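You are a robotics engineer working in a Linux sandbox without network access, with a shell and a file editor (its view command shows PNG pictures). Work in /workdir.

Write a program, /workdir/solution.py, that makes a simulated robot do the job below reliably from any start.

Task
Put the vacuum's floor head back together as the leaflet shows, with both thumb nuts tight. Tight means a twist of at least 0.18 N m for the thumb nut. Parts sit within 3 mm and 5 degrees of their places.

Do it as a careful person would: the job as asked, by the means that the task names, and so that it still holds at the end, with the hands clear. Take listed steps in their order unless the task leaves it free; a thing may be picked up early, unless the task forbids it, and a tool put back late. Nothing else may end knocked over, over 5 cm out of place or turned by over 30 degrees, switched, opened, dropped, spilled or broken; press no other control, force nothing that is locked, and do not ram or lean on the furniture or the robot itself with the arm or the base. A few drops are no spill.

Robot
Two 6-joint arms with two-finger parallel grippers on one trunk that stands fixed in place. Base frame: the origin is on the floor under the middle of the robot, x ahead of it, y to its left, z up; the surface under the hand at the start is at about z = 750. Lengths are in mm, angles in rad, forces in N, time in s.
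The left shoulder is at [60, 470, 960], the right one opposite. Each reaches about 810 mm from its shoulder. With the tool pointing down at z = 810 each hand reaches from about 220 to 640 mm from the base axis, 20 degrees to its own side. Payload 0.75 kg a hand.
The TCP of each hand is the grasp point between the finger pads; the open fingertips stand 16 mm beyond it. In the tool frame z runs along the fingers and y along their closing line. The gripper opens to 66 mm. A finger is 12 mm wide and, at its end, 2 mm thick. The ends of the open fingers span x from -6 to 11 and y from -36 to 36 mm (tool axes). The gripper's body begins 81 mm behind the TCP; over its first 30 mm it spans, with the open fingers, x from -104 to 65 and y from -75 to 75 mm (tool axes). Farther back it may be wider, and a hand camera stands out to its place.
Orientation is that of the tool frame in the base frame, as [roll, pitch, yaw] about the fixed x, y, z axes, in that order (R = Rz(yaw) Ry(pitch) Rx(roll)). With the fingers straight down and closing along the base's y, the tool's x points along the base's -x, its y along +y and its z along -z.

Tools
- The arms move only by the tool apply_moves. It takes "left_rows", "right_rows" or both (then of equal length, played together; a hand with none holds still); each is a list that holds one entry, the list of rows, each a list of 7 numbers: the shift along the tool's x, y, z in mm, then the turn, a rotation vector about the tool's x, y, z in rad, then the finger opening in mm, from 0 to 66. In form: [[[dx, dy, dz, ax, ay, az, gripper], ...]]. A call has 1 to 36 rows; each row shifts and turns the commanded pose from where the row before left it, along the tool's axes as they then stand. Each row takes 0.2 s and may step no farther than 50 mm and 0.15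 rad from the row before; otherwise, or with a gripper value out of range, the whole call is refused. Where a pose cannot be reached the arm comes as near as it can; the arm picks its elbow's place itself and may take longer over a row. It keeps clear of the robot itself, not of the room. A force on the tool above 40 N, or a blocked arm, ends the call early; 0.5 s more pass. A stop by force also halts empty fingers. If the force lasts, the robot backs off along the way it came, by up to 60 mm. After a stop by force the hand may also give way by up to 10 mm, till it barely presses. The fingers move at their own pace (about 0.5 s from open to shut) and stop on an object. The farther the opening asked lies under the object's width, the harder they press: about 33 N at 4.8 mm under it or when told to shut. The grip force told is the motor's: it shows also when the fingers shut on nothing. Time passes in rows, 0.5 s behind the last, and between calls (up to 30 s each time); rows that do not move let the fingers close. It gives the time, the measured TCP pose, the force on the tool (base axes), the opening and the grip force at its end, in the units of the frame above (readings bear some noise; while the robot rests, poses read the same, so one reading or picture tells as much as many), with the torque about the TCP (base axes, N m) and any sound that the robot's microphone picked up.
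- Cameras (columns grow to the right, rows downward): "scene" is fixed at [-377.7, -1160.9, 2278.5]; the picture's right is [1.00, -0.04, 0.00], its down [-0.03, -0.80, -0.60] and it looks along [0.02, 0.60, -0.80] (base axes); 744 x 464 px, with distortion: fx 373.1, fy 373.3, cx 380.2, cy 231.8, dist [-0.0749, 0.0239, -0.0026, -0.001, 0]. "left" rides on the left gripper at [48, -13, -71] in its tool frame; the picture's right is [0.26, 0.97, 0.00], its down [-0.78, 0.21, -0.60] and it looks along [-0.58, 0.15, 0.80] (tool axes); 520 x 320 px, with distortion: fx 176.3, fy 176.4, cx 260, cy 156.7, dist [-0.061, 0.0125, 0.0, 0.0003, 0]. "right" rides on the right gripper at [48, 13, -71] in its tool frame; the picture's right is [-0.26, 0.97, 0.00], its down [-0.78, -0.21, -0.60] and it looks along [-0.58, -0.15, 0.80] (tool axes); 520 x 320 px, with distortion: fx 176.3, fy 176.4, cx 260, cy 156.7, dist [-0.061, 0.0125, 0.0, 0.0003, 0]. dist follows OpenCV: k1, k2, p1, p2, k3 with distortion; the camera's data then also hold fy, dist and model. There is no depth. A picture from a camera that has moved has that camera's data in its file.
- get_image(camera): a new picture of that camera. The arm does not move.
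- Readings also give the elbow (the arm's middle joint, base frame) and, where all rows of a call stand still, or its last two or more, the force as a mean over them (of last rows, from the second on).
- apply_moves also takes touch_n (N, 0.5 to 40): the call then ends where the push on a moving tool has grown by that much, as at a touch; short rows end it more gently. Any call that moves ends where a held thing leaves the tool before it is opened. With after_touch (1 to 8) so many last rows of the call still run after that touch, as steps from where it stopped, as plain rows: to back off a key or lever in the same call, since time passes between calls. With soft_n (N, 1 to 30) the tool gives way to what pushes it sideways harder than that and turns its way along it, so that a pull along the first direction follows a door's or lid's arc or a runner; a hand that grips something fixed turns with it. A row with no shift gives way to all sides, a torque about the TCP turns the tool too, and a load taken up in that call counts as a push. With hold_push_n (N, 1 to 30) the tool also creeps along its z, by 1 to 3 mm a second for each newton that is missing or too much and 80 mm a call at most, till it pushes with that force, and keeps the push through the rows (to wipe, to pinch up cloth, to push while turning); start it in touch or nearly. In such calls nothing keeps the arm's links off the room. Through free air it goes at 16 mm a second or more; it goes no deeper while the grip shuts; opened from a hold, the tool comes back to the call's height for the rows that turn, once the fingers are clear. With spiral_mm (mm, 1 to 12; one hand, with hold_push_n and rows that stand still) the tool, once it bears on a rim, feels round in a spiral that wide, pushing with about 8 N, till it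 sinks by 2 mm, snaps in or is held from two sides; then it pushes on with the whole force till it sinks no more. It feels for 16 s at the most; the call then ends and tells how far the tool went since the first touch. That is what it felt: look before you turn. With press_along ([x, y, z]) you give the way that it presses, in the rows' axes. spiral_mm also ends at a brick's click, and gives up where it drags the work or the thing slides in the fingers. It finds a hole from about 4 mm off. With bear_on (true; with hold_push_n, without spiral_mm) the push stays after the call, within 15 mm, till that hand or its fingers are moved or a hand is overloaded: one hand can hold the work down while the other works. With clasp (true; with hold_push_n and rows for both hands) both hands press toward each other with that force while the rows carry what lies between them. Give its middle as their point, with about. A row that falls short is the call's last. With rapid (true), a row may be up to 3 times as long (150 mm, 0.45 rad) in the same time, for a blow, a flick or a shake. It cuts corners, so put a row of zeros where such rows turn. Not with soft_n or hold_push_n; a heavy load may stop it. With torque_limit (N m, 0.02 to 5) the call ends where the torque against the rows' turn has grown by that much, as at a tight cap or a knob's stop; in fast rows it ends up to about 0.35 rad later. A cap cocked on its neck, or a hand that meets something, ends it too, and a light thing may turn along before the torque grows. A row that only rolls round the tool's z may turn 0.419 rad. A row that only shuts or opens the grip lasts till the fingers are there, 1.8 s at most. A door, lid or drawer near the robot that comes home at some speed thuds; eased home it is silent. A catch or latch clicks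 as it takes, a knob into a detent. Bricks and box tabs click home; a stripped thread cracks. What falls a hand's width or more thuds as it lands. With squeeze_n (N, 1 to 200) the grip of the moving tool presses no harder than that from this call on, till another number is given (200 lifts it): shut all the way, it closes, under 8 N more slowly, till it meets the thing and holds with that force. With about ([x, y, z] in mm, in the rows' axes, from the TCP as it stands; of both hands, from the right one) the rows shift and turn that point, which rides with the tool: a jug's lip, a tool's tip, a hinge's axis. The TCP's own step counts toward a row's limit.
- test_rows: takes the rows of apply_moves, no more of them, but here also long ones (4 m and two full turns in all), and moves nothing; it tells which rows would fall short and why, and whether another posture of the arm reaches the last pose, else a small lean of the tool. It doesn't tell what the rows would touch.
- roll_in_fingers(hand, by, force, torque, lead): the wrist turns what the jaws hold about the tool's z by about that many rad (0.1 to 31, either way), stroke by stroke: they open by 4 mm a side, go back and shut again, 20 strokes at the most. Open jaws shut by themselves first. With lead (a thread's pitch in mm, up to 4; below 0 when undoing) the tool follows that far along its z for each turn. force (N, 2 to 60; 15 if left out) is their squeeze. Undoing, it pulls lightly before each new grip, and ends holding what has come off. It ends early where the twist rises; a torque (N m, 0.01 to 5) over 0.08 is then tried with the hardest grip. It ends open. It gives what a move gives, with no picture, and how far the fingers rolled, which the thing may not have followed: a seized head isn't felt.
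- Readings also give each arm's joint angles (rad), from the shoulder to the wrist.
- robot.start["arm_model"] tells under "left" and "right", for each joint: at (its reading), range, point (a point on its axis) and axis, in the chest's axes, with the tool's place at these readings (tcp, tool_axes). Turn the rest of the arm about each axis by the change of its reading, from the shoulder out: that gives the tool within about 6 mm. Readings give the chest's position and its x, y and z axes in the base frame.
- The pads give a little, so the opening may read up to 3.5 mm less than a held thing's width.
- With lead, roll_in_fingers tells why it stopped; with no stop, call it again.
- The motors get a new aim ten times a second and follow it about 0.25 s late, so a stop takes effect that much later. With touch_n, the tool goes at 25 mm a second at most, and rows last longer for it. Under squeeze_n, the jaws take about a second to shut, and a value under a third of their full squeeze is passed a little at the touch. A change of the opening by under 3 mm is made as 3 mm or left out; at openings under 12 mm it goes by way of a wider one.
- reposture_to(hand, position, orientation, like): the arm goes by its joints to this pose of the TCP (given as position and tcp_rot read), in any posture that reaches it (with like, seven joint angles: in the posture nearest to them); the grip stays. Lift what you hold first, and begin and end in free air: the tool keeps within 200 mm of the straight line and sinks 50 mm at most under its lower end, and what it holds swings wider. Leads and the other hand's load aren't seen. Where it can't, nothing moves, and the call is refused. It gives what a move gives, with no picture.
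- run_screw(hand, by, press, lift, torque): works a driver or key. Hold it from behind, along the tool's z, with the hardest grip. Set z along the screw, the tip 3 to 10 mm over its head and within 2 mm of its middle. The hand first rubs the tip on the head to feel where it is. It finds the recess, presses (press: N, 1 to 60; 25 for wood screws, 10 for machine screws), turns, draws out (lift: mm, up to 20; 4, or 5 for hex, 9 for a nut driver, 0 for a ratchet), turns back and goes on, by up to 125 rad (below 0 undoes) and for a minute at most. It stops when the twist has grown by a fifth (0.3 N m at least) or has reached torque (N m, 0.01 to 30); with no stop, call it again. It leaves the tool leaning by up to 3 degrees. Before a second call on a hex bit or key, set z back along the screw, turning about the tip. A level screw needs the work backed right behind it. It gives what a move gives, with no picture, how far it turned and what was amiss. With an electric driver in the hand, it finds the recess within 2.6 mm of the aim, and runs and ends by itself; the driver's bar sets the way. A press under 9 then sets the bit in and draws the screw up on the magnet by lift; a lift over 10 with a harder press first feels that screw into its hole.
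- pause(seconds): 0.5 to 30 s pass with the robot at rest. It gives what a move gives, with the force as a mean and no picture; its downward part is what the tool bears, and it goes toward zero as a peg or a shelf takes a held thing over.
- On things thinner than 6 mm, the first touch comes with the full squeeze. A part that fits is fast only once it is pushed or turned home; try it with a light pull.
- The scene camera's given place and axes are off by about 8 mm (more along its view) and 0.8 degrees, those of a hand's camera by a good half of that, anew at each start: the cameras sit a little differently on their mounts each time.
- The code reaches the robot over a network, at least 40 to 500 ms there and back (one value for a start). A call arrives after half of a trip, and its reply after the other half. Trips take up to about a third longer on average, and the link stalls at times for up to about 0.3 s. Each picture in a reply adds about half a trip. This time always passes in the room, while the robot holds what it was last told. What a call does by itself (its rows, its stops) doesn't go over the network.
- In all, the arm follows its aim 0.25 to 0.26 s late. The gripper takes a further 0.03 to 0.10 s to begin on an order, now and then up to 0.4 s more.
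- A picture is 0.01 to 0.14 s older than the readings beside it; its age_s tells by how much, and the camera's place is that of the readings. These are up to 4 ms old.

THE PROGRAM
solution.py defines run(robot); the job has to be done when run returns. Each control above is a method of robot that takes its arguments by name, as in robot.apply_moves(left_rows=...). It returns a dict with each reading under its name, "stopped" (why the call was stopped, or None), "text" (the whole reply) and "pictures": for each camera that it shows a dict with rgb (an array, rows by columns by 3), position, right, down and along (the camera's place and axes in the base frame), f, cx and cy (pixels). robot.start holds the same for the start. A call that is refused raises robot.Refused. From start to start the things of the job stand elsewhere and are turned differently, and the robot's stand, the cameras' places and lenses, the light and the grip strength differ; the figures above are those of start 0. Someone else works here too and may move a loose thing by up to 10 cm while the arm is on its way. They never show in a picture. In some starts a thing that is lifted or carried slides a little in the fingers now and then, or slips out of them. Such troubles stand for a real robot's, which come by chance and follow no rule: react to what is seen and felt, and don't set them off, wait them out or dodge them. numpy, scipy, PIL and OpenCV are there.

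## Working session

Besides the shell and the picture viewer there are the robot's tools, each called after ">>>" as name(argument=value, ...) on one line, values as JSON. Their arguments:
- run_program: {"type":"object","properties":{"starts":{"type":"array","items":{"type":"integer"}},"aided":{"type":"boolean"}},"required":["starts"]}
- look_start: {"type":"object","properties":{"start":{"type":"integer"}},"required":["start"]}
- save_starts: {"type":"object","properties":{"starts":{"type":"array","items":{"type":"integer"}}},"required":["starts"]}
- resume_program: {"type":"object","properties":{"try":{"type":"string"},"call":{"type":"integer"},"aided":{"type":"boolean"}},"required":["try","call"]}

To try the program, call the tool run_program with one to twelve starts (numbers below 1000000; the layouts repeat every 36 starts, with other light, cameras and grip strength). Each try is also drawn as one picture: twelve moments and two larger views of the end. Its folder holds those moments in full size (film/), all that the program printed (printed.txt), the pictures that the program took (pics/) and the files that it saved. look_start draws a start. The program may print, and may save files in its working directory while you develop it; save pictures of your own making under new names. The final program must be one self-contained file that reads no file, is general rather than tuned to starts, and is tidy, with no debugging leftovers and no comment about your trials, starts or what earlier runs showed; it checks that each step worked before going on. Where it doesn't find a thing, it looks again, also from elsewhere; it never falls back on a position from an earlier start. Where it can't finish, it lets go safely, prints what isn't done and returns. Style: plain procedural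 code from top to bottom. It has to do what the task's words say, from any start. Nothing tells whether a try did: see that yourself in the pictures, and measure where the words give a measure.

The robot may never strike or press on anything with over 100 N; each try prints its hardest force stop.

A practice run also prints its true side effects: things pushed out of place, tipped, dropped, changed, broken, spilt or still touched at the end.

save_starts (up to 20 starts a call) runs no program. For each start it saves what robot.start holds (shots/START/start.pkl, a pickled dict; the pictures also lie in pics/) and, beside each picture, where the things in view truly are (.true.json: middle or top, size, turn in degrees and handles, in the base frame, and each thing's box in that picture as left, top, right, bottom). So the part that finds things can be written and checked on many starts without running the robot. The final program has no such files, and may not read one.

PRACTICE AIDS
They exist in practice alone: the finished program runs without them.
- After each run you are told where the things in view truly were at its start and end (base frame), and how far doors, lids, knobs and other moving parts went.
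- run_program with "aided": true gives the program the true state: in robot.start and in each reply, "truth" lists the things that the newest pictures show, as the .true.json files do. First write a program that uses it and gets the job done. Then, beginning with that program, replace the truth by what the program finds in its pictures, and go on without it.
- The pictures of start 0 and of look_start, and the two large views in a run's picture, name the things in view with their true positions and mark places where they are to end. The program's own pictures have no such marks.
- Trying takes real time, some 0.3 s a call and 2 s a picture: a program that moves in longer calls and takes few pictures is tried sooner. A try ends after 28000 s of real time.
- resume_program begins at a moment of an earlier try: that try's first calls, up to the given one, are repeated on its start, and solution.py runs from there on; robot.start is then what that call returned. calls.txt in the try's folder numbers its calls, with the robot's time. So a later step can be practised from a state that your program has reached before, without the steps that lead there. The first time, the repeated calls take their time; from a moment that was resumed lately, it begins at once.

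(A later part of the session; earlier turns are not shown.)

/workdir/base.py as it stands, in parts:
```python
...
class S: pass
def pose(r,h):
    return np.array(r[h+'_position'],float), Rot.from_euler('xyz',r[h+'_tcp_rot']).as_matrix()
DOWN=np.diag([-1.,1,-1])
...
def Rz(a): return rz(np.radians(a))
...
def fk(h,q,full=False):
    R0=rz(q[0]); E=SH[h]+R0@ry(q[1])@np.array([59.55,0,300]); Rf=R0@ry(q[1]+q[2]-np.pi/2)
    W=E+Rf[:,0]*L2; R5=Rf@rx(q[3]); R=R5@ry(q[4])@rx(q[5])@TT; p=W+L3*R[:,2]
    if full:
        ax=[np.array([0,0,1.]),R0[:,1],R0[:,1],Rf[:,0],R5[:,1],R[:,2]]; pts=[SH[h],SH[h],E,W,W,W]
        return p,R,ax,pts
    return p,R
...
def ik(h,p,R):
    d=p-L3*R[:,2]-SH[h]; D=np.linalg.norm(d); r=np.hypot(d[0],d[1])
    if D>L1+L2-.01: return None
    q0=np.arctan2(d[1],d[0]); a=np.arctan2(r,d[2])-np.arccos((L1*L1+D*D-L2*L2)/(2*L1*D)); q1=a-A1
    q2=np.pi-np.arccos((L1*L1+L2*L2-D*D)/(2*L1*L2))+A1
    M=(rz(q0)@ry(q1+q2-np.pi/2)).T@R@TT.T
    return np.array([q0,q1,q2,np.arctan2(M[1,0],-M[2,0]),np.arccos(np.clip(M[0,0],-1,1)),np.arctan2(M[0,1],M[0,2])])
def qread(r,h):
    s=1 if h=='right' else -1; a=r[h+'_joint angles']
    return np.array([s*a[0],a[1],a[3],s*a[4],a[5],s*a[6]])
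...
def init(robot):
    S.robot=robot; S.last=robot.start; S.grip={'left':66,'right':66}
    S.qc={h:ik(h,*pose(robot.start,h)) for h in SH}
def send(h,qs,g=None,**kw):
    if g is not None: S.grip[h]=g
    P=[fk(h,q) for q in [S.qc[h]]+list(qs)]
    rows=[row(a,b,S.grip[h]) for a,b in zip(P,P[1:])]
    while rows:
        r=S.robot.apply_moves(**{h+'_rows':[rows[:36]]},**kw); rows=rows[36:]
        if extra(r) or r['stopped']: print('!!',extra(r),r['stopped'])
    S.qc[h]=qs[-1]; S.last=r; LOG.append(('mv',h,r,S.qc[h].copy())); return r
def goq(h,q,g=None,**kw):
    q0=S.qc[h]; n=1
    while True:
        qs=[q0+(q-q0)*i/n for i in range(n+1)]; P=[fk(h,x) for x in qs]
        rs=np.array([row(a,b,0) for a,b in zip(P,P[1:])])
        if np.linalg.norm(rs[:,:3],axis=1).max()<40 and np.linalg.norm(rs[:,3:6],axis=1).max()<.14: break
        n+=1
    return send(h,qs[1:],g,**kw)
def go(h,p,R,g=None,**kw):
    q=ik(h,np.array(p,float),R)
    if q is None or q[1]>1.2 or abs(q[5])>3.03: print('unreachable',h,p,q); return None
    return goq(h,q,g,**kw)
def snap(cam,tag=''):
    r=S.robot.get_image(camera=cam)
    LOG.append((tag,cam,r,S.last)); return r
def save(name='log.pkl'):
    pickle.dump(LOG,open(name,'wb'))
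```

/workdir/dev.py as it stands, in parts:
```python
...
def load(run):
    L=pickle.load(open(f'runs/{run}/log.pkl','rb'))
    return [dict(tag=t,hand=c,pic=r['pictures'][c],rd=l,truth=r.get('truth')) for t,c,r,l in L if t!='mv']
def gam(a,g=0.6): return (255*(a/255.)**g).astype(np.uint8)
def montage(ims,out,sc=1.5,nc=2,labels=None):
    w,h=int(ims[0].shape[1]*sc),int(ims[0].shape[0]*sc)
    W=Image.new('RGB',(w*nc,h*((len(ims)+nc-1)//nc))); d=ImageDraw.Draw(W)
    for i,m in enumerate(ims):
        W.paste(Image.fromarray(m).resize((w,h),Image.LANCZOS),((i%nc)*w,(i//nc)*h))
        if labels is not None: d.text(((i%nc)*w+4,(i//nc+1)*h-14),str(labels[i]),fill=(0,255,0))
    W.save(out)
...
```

View /workdir/pics/a.png

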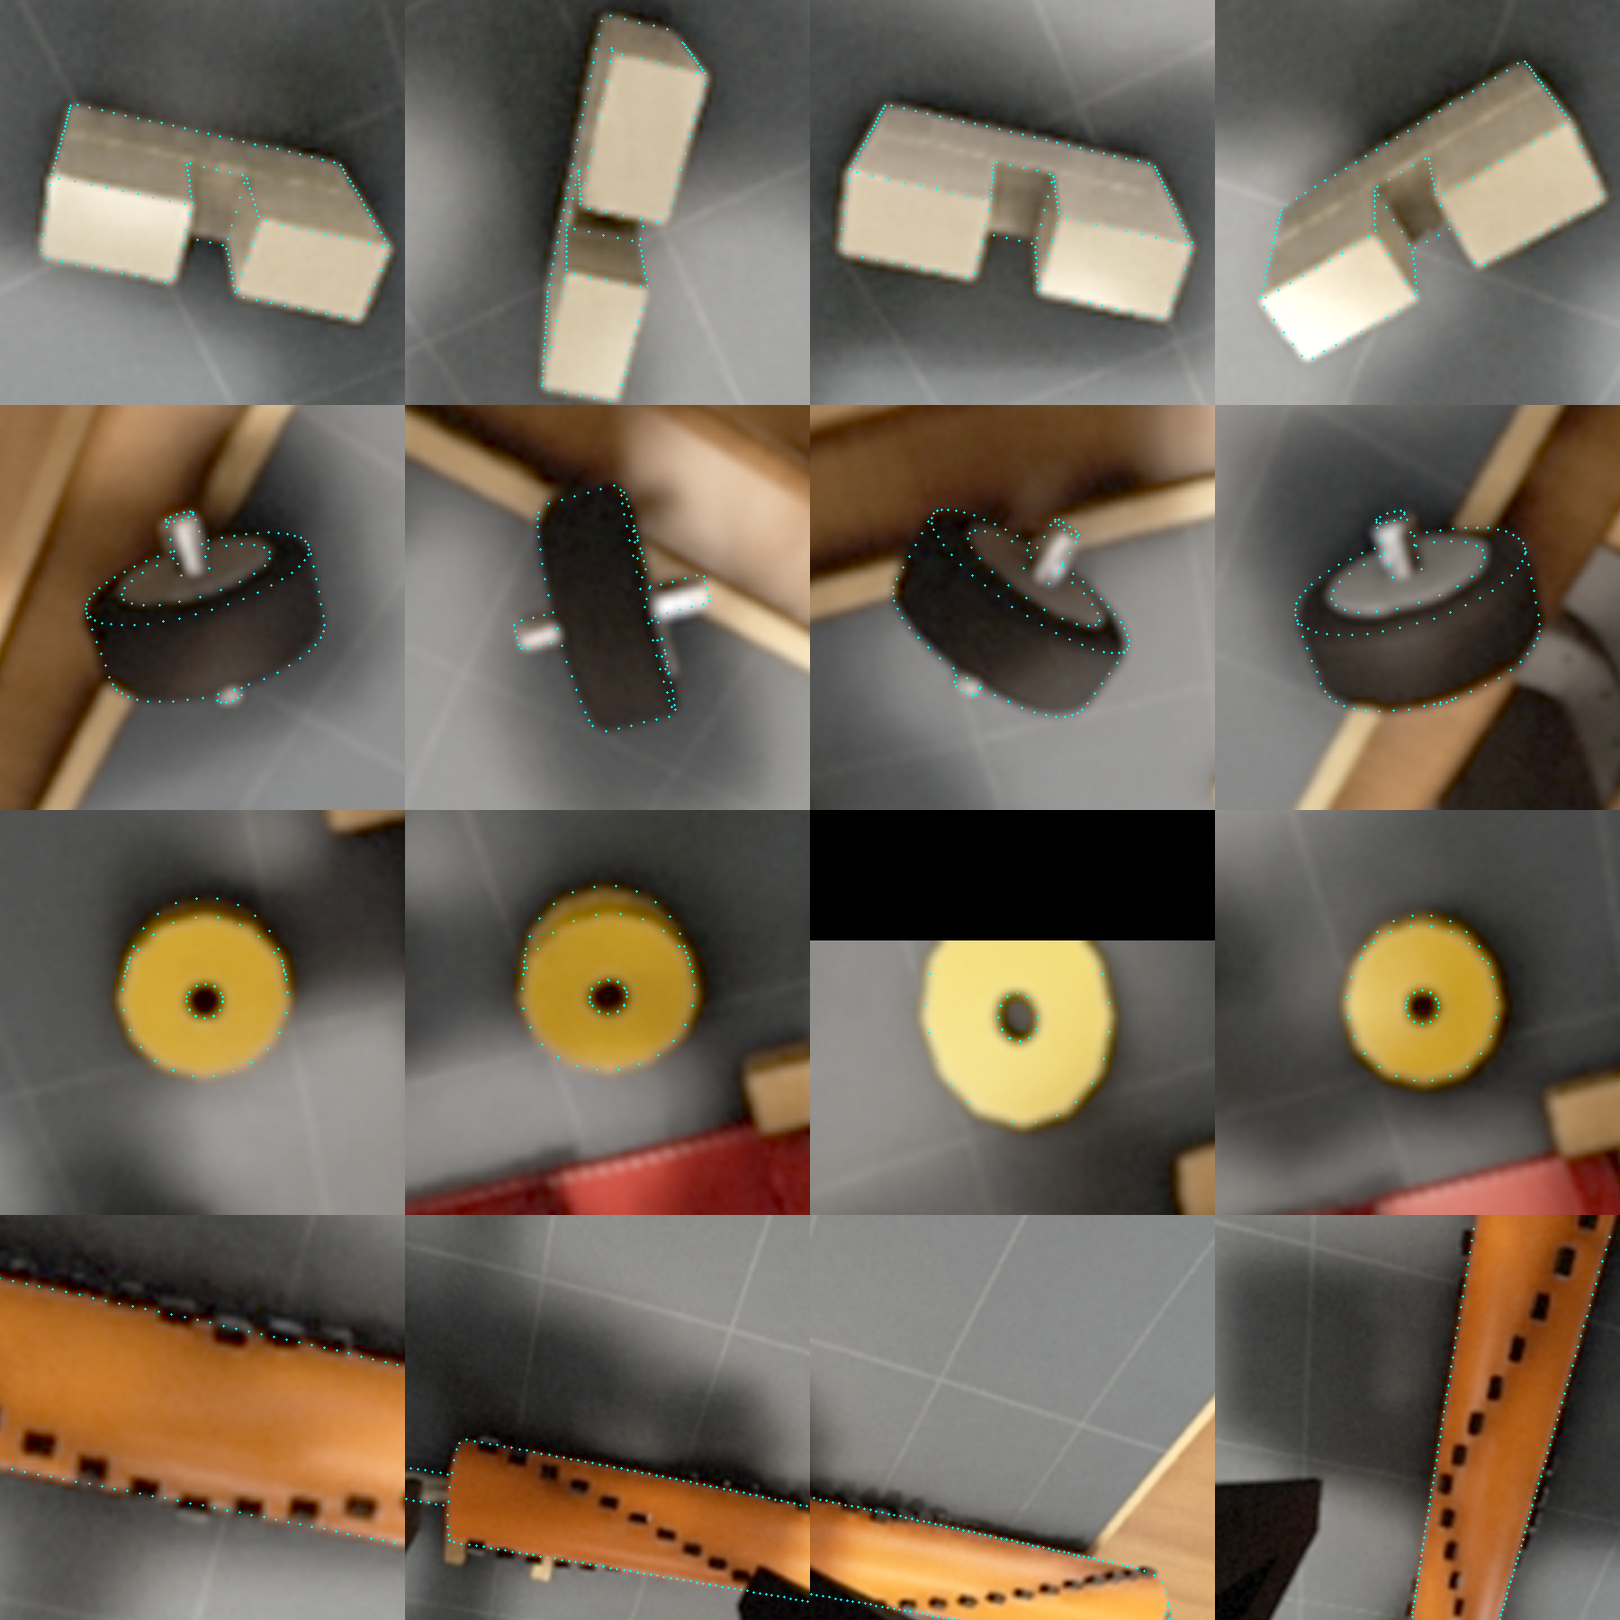

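```bash
cd /workdir; python3 - <<'E'
from dev import *
L=pickle.load(open('runs/007_start0/log.pkl','rb'))
h='right'; q=ik(h,np.array([420,-150,880.]),DOWN)
for t,_,r,qc in L[:26]:
    qm=ik(h,*pose(r,h)); qr=qread(r,h)
    print(((qc-q)*1000).round(),((qr-q)*1000).round(1),((qm-qr)*1000).round(1),r[h+'_ft_force'],r[h+'_torque'])
L=pickle.load(open('runs/008_start0/log.pkl','rb'))
print('leads')
prev={}
for t,h,r,qc in L:
    if t=='mv':
        if h in prev and h=='right': print(np.sign(qc-prev[h]).astype(int),((qc-prev[h])*1000).round(),((qc-qread(r,h))*1000).round())
        prev[h]=qc
E
```

```text
[3. 4. 4. 5. 5. 5.] [-0.6 17.9  6.5  3.   9.1  4.4] [-0.  -1.   1.  -1.6  0.3  0.8] [-5.0, -4.6, 1.2] [0.01, -0.15, 0.05]
[ 6.  8.  8. 10. 10. 10.] [ 1.4 18.9  6.5  9.  13.1  4.4] [ 0.5 -0.7  1.1 -2.3 -2.6  1.3] [2.3, 0.0, 1.8] [-0.04, -0.05, 0.12]
[ 9. 12. 12. 15. 15. 15.] [ 4.4 24.9 11.5 12.  21.1 13.4] [ 1.  -0.5 -1.4  0.2  0.6  0.3] [-1.9, -2.1, 2.4] [0.01, -0.15, 0.12]
[12. 16. 16. 20. 20. 20.] [ 8.4 24.9 20.5 17.  18.1 15.4] [-0.4 -0.9  0.  -1.   0.   1.2] [2.3, 0.9, 2.6] [-0.11, 0.08, 0.14]
[15. 20. 20. 25. 25. 25.] [10.4 31.9 22.5 23.  26.1 22.4] [-0.4 -1.5  0.8 -0.7 -1.6  2.3] [-1.8, -1.8, 1.6] [0.02, -0.16, 0.11]
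[18. 24. 24. 30. 30. 30.] [13.4 31.9 31.5 30.  26.1 22.4] [-0.7 -0.2 -1.4 -1.9  0.4  0.4] [2.7, 1.8, 3.4] [-0.11, 0.02, 0.12]
[21. 28. 28. 35. 35. 35.] [17.4 36.9 31.5 35.  37.1 30.4] [-0.6 -0.  -0.  -1.1  0.3  0.6] [-0.9, -2.8, 1.5] [0.01, -0.12, 0.13]
[24. 32. 32. 40. 40. 40.] [18.4 37.9 36.5 38.  37.1 30.4] [ 0.6  0.  -1.  -0.1 -1.2  1. ] [1.7, -0.5, 2.3] [0.08, -0.07, 0.08]
[21. 28. 28. 35. 35. 35.] [20.4 37.9 36.5 35.  39.1 30.4] [-0.5  0.3  0.9 -0.8 -2.   3.1] [-5.6, -4.8, 1.0] [0.02, 0.06, 0.04]
[18. 24. 24. 30. 30. 30.] [20.4 37.9 34.5 30.  33.1 32.4] [-0.1  1.   0.2 -2.   1.8  1. ] [-6.9, -6.2, 0.0] [0.04, 0.02, -0.04]
[15. 20. 20. 25. 25. 25.] [17.4 37.9 31.5 30.  32.1 29.4] [ 0.1  1.2 -1.5 -1.5 -0.4  0.5] [-5.5, -3.5, 0.0] [-0.01, 0.0, -0.1]
[12. 16. 16. 20. 20. 20.] [15.4 37.9 29.5 23.  26.1 20.4] [-0.6  0.7 -0.4 -1.4 -0.1  1.6] [-4.4, -2.6, -3.7] [0.04, 0.03, -0.13]
[ 9. 12. 12. 15. 15. 15.] [13.4 37.9 25.5 17.  18.1 20.4] [ 0.2  0.4  1.2  0.3 -2.1  0.6] [-2.3, -1.3, -2.7] [-0.04, 0.12, -0.11]
[ 6.  8.  8. 10. 10. 10.] [10.4 37.9 24.5 12.  13.1 11.4] [-0.  -0.6  0.5 -0.5 -2.3  1.8] [0.1, 1.9, -4.5] [-0.07, 0.12, -0.11]
[3. 4. 4. 5. 5. 5.] [ 8.4 37.9 15.5  7.  11.1 11.4] [-1.  -0.1  1.9  0.2 -1.8  0.8] [-1.1, -0.2, -5.4] [0.11, -0.04, -0.08]
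[ 0.  0.  0. -0.  0.  0.] [ 4.4 31.9 13.5  2.   2.1  1.4] [-0.3 -0.5  0.2 -0.6 -1.3  2. ] [2.8, 2.2, -4.3] [-0.02, 0.14, -0.1]
[-3. -4. -4. -5. -5. -5.] [ 1.4 31.9  8.5 -2.   0.1  1.4] [-0.3 -1.5  0.8 -0.2 -0.5 -0.5] [-0.7, 0.1, -4.6] [0.05, 0.08, -0.13]
[ -6.  -8.  -8. -10. -10. -10.] [ -2.6  22.9   6.5  -5.   -9.9 -10.6] [-0.5 -1.7  0.8 -1.3 -1.5  1.3] [4.2, 5.2, -3.8] [-0.07, 0.13, -0.15]
[ -9. -12. -12. -15. -15. -15.] [ -3.6  18.9   6.5 -14.  -11.9 -10.6] [-0.2  0.8 -0.1  1.  -1.   1.2] [-0.1, -0.2, -5.0] [-0.01, 0.15, -0.12]
[-12. -16. -16. -20. -20. -20.] [ -3.6  17.9  -3.5 -23.  -13.9 -12.6] [-0.9 -0.7  1.   0.4 -1.1 -0.8] [1.9, 3.0, -4.7] [-0.01, 0.09, -0.16]
[-15. -20. -20. -25. -25. -25.] [-12.6  13.9  -9.5 -23.  -20.9 -21.6] [ 0.4 -0.5  0.9 -0.6  0.6  2.8] [2.9, 3.3, -3.8] [-0.18, 0.1, -0.11]
[-18. -24. -24. -30. -30. -30.] [-14.6  11.9 -14.5 -26.  -21.9 -30.6] [ 0.6  1.   0.2 -1.1 -1.3  1.2] [2.6, 3.1, -4.0] [-0.02, 0.17, -0.12]
[-21. -28. -28. -35. -35. -35.] [-16.6   8.9 -17.5 -30.  -25.9 -31.6] [-0.3 -0.5 -0.5 -0.4  0.5  1.4] [0.3, 1.0, -5.2] [0.04, 0.09, -0.14]
[-24. -32. -32. -40. -40. -40.] [-19.6   1.9 -19.5 -38.  -30.9 -38.6] [ 0.5 -0.1 -0.4 -2.1  0.7  1.7] [1.2, 1.1, -4.8] [-0.03, 0.13, -0.12]
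[-21. -28. -28. -35. -35. -35.] [-19.6   1.9 -19.5 -33.  -34.9 -38.6] [ 0.2 -0.5 -0.3  0.3 -0.6  1.5] [7.2, 8.3, -2.0] [-0.12, 0.05, 0.03]
[-18. -24. -24. -30. -30. -30.] [-19.6   1.9 -19.5 -33.  -28.9 -33.6] [ 0.5 -0.4  0.4  0.3 -0.8 -0.2] [3.8, 3.6, -2.3] [0.05, -0.09, 0.07]
leads
[0 0 0 1 0 0] [0. 0. 0. 0. 0. 0.] [ 0.  5. -3. -3. -7. -5.]
[-1  1 -1 -1  1 -1] [ -60.  219. -276.   -0.   57.  -60.] [  1.  11. -15.  -3.  -1.  -1.]
[ 0  1  1  0 -1  0] [  0.   7.  20.   0. -27.   0.] [ 1.  3. 11. -3. -9. -1.]
[ 0  1  1  0 -1  0] [  0.  13.  25.   0. -38.   0.] [  1.   1.  22.  -3. -13.  -1.]
[ 1 -1 -1 -1  1 -1] [  0. -21. -44.  -0.  65.  -0.] [  1. -16.   3.  -3.  -6.  -1.]
[ 1 -1  1  1 -1  1] [  59. -237.  447.    0. -209.   59.] [ -1. -27.  22.  -3. -11.   9.]
[ 0  1  1  0 -1 -1] [  0.  33.  28.   0. -61.  -0.] [ -1.   4.  17.  -3. -11.   8.]
[ 1 -1  1  0 -1 -1] [   41.    -1.     1.     0.    -0. -1530.] [  3.  -2.   6.  -2.  -2. -11.]
[ 0 -1 -1  1  1  1] [  0. -33. -28.   0.  61.   0.] [  3. -17. -12.  -2.   4.  -8.]
[-1 -1  1 -1 -1 -1] [ -57. -120.  216.   -0.  -97.  -57.] [ -0. -11.  -2.  -2.   2.  -7.]
[ 0  1  1  0 -1  0] [  0.  37.  25.   0. -62.   0.] [-0. 11.  7. -3. -2. -2.]
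[-1 -1 -1  1  1  0] [ -0. -37. -25.   0.  62.   0.] [ -0. -10. -19.  -3.   9.   0.]
[ 1  1 -1 -1  1  1] [  12.  287. -530.   -0.  242.   12.] [  2.  11. -11.  -3.   0.   3.]
[ 0  1  1  0 -1  0] [  0.  25.  37.   0. -62.   0.] [  2.   5.  18.  -3. -10.   3.]
[ 0  0  0  0  0 -1] [    0.     0.     0.     0.     0. -1222.] [ 2. -0.  5. -5.  1. -9.]
[ 0 -1 -1 -1  1  0] [  0. -25. -37.  -0.  62.   0.] [  2. -22.  -9.  -5.   7.  -6.]
[ 1 -1  1  1 -1  1] [  58. -167.  312.    0. -145. 4422.] [  2. -18.   5.  -3.  -0.  13.]
[ 0  1  1  0 -1  0] [  0.  33.  28.   0. -61.   0.] [ 0.  9.  6. -3. -6.  9.]
[ 1 -1  1  0 -1 -1] [  15.  -71.  132.    0.  -61. -508.] [  6. -17.   6.  -5.   2.  -1.]
[ 0 -1 -1 -1  1  0] [  0. -35. -26.  -0.  62.   0.] [  4. -15. -15.  -5.  12.   1.]
[ 1  1 -1  1  1 -1] [   33.   267.  -496.     0.   229. -1800.] [ 5.  9. -9. -3.  2. -9.]
[ 0  1  1  0 -1 -1] [  0.  24.  39.   0. -63.  -0.] [  5.   4.  16.  -3. -12.  -7.]
[ 0 -1 -1  0  1 -1] [   0.  -44. -134.    0.  178. -785.] [  3. -22.  -6.  -2.   1.  -8.]
[0 0 0 0 0 1] [   0.    0.    0.    0.    0. 3142.] [  3. -15.   4.  -3. -10.   8.]
[ 0  0  0  0  0 -1] [    0.     0.     0.     0.     0. -4363.] [  3. -15.  -1.   2.   3.  -9.]
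[-1 -1  1  0 -1  1] [-515. -181.  334.    0. -153. 2278.] [ -0. -22.   5. -12.  -4.  14.]
[-1  1 -1  0 -1 -1] [ -12.  152.  -42.    0. -110.  -12.] [ -9.   1.  -4. -14.  -6.   0.]
[ 0 -1 -1 -1  1  0] [  0. -34. -38.  -0.  73.   0.] [ -6. -24. -11. -16.   4.   0.]
[ 1 -1  1  1 -1 -1] [  122.  -110.   203.     0.   -94. -1449.] [  5. -21.   6. -12.  -3.  -6.]
[ 0  1  1  0 -1  1] [  0.  40.  33.   0. -72.   0.] [  5.   7.   7. -12.  -5.  -4.]
[ 1 -1 -1 -1  1  0] [  0. -40. -33.  -0.  72.   0.] [  3. -22. -12. -12.   4.  -4.]
[-1 -1  1  1 -1  1] [-166. -113.  204.    0.  -91. 2976.] [ -3. -15.  -6. -19.   7.  17.]
[ 0  1  1  0 -1  1] [  0.  45.  30.   0. -74.   0.] [ -1.  11.  -5. -21.   5.  17.]
[-1 -1 -1  1  1  0] [ -0. -45. -30.   0.  74.   0.] [ -1. -15. -18. -19.   7.  10.]
[ 1 -1  1 -1 -1 -1] [   89.   -53.    94.    -0.   -41. -4274.] [  5. -17.   2. -16.   1.  -2.]
[ 0  1  1  0 -1 -1] [  0.  47.  29.   0. -76.  -0.] [  5.   7.   8. -16.  -4.   2.]
[-1 -1 -1  0  1  1] [  -6.  -31. -200.    0.  231. 1216.] [ -1. -15. -19. -14.   5.  10.]
[-1  0  0  1  0 -1] [-0.  0.  0.  0.  0. -0.] [ -1. -15. -19. -14.   3.   8.]
[ 1 -1  1 -1 -1  1] [  69. -201.  484.   -0. -283. 1640.] [  6. -14.   4. -17.   1.  14.]
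[ 0  1  1  0 -1  1] [  0.  57.  28.   0. -84.   0.] [  4.  14.  -3. -17.   3.  13.]
[ 0 -1 -1  1  1  0] [  0. -57. -28.   0.  84.   0.] [  4. -10. -17. -17.  10.  13.]
[ 1  1 -1 -1  1  1] [ 263.  190. -322.   -0.  132.  263.] [  3.  16. -14. -12.   3.  10.]
[ 0  1  1  0 -1  0] [   0.   82.   42.    0. -124.    0.] [  3.  14.   2. -10.   1.   9.]
[ 0  1  1  0 -1 -1] [    0.    18.     5.     0.   -23. -1571.] [  2.   9.   3.  -5.  -1. -13.]
[-1 -1 -1  1  1  0] [  -0. -100.  -47.    0.  147.    0.] [ -0. -16.  -2.  -5.  -3. -13.]
[-1 -1  1 -1 -1  1] [-489. -515.  800.   -0. -284. 1081.] [ -7.  -7.   5. -21.  -3.  15.]
[-1  1  1  0 -1  1] [  -0.  170.   53.    0. -223.    0.] [ -6.   7.   7. -28.  -6.  14.]
[0 0 0 0 0 1] [   0.    0.    0.    0.    0. 1571.] [ -6.   6.   0. -30.   6.  18.]
[-1 -1 -1 -1  1  0] [  -0. -170.  -53.   -0.  223.    0.] [ -7.  -4. -16. -23.   7.   8.]
[ 1 -1  1  1 -1 -1] [ 298.  -30.   39.    0.   -8. -470.] [  2.  -1.   3. -21.   3.   2.]
[ 0  1  1  0 -1  0] [   0.   83.   33.    0. -115.    0.] [  0.  19.   3. -21.  -4.   4.]
[ 0  0  0  0  0 -1] [    0.     0.     0.     0.     0. -1571.] [ -4.  12.   2. -21.   3.   3.]
[0 0 0 0 0 1] [  0.   0.   0.   0.   0. 768.] [ -4.  12.   2. -21.   3.  17.]
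[ 0  0  0  0  0 -1] [    0.     0.     0.     0.     0. -2339.] [ -4.   8.  -0. -19.   5.   1.]
[-1 -1 -1  0  1  1] [-155. -388. -247.    0.  635. 2184.] [ -2.  -5. -15. -16.   5.  12.]
```

```bash
cd /workdir; cat > e1.py <<'E'
OFF=np.array([-7.94,0.15,-7.49,19.11,58.93,-26.69])/1000
def tgo(p,R,g=None,**kw):
    q=ik('right',np.array(p,float)-[9,0,0],R)-OFF
    r=goq('right',q,g,**kw); rep(r); return r
def rep(r):
    p,R=fk('right',ik('right',*pose(r,'right'))+OFF); print('true~',p+[9,0,0],r['right_ft_force'],r['right_grip_width'],r['stopped'])
def things():
    r=snap('scene'); print([(t['name'][:9],t['centre'],t['yaw']) for t in r['truth']['things'] if t['name'][0] in 'fv'] if isinstance(r['truth'],dict) else [(t['name'][:9],t['centre'],t['yaw']) for t in r['truth'] if t['name'][0] in 'fv'])
def run(robot):
    init(robot)
    for h,s in (('left',1),('right',-1)):
        for P,R in (([330,s*400,900],Rz(s*90)@DOWN),([330,s*300,860],Rz(180*-s)@Rz(s*20)@DOWN)):
            go(h,P,R)
            for g in (66,48,32,20,10,0):
                send(h,[S.qc[h]]*5,g); snap(h,'finger')
            send(h,[S.qc[h]]*4,66)
        go(h,[330,s*300,950],DOWN)
    R=Rz(90)@DOWN
    tgo([397,-30,860],R,30); tgo([397,-30,800],R,30); tgo([397,-30,795],R,30)
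    snap('right','g')
    rep(send('right',[S.qc['right']]*5,0)); things()
    for i in range(1,7):
        tgo([397-6*i,-30,795],R); 
        if i%2==0: things()
    tgo([397,-30,795],R); things()
    for i in range(1,4):
        tgo([397,-30,795+12*i],R); print(robot.pause(seconds=1)['right_ft_force']); things()
    snap('right','g')
    tgo([397,-30,795],R)
    rep(send('right',[S.qc['right']]*5,30)); tgo([397,-30,880],R)
    save()
E
cat base.py e1.py > solution.py
```

```text
(no output)
```

>>> run_program(starts=[0], aided=true)

```text
start 0: the program ran to its end; ended at 145 s after 88 calls; force stops 0; side effects: none; picture: runs/009_start0/film.png
truly, at the start (base frame, mm): bearing block middle [371.0, 345.0, 777.0], turned 52.0 degrees; small wheel middle [303.0, -333.0, 779.0], turned -46.0 degrees; bearing block middle [304.0, 74.0, 777.0], turned 138.0 degrees; small wheel middle [625.0, -118.0, 779.0], turned 130.0 degrees; brush roller middle [575.0, 250.0, 775.0], turned -178.0 degrees; sole plate middle [530.0, -295.0, 774.0], turned -90.0 degrees; thumb nut middle [343.0, -408.0, 765.0], turned -4.0 degrees; thumb nut middle [422.0, -162.0, 765.0], turned 165.0 degrees; floor head housing middle [484.0, 0.0, 781.0], turned -90.0 degrees; vacuum repair board middle [485.0, 0.0, 764.0], turned -90.0 degrees
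truly, at the end (base frame, mm): bearing block middle [367.0, 342.0, 777.0], turned 52.0 degrees; small wheel middle [299.0, -336.0, 779.0], turned -46.0 degrees; bearing block middle [300.0, 71.0, 777.0], turned 138.0 degrees; small wheel middle [621.0, -121.0, 779.0], turned 130.0 degrees; brush roller middle [571.0, 247.0, 775.0], turned -178.0 degrees; sole plate middle [526.0, -298.0, 774.0], turned -90.0 degrees; thumb nut middle [339.0, -411.0, 765.0], turned -4.0 degrees; thumb nut middle [418.0, -165.0, 765.0], turned 165.0 degrees; floor head housing middle [480.0, -2.0, 781.0], turned -90.0 degrees; vacuum repair board middle [481.0, -3.0, 764.0], turned -90.0 degrees; floor head leaflet middle [798.0, -95.0, 883.0], turned -86.0 degrees
true~ [397.43 -29.7  862.34] [-10.4, -13.0, 0.0] 30.0 None
true~ [400.14 -27.02 808.03] [1.5, 0.6, 2.7] 30.0 None
true~ [400.17 -27.21 802.62] [1.3, 2.1, 2.8] 30.0 None
true~ [397.3  -26.72 801.37] [-3.6, -3.2, 4.5] 3.8 None
[('floor hea', [484.0, 1.0, 781.0], -90.0), ('vacuum re', [485.0, 0.0, 764.0], -90.0), ('floor hea', [798.0, -95.0, 883.0], -86.0)]
true~ [396.94 -26.93 801.37] [9.3, 12.9, 3.3] 3.8 None
true~ [395.37 -28.23 801.46] [11.0, 11.4, 4.1] 3.8 None
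[('floor hea', [482.0, -1.0, 781.0], -90.0), ('vacuum re', [485.0, 0.0, 764.0], -90.0), ('floor hea', [798.0, -95.0, 883.0], -86.0)]
true~ [392.86 -28.48 801.55] [12.3, 12.3, 2.6] 3.8 None
true~ [392.54 -28.6  801.65] [19.1, 18.6, -0.5] 3.8 None
[('floor hea', [480.0, -1.0, 782.0], -90.0), ('vacuum re', [485.0, 0.0, 764.0], -90.0), ('floor hea', [798.0, -95.0, 883.0], -86.0)]
true~ [390.3  -29.8  801.39] [19.7, 18.5, -0.3] 3.8 None
true~ [387.55 -31.73 801.46] [19.1, 16.9, -1.1] 3.8 None
[('floor hea', [475.0, -4.0, 784.0], -90.0), ('vacuum re', [481.0, -3.0, 764.0], -90.0), ('floor hea', [798.0, -95.0, 883.0], -86.0)]
true~ [393.63 -30.   801.28] [-11.7, -14.3, 7.4] 3.8 None
[('floor hea', [480.0, -2.0, 781.0], -90.0), ('vacuum re', [481.0, -3.0, 764.0], -90.0), ('floor hea', [798.0, -95.0, 883.0], -86.0)]
true~ [394.07 -29.79 803.3 ] [-9.9, -13.5, -1.7] 3.8 None
[-10.0, -13.3, -1.5]
[('floor hea', [480.0, -2.0, 782.0], -90.0), ('vacuum re', [481.0, -3.0, 764.0], -90.0), ('floor hea', [798.0, -95.0, 883.0], -86.0)]
true~ [392.91 -31.37 806.15] [-2.7, -1.4, -7.1] 3.8 None
[-1.7, -0.7, -6.2]
[('floor hea', [479.0, -4.0, 783.0], -90.0), ('vacuum re', [481.0, -3.0, 764.0], -90.0), ('floor hea', [798.0, -95.0, 883.0], -86.0)]
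true~ [391.07 -32.05 809.08] [3.4, 5.2, -14.0] 3.8 None
[2.3, 4.8, -13.0]
[('floor hea', [477.0, -4.0, 785.0], -90.0), ('vacuum re', [481.0, -3.0, 764.0], -90.0), ('floor hea', [798.0, -95.0, 883.0], -86.0)]
true~ [394.16 -29.87 801.12] [-3.2, -2.5, 5.8] 3.8 None
true~ [397.63 -27.33 801.18] [-0.6, 0.7, 3.2] 29.7 None
true~ [395.17 -31.34 867.8 ] [0.2, 0.4, -4.9] 29.7 None
```

```bash
cd /workdir; python3 - <<'E'
from dev import *
D=load('009_start0')
idx=[0,2,5,6,8,11,12,14,17,18,20,23]
montage([gam(D[i]['pic']['rgb'],.45) for i in idx],'pics/a.png',1.15,3,idx)
E
```

```text
(no output)
```

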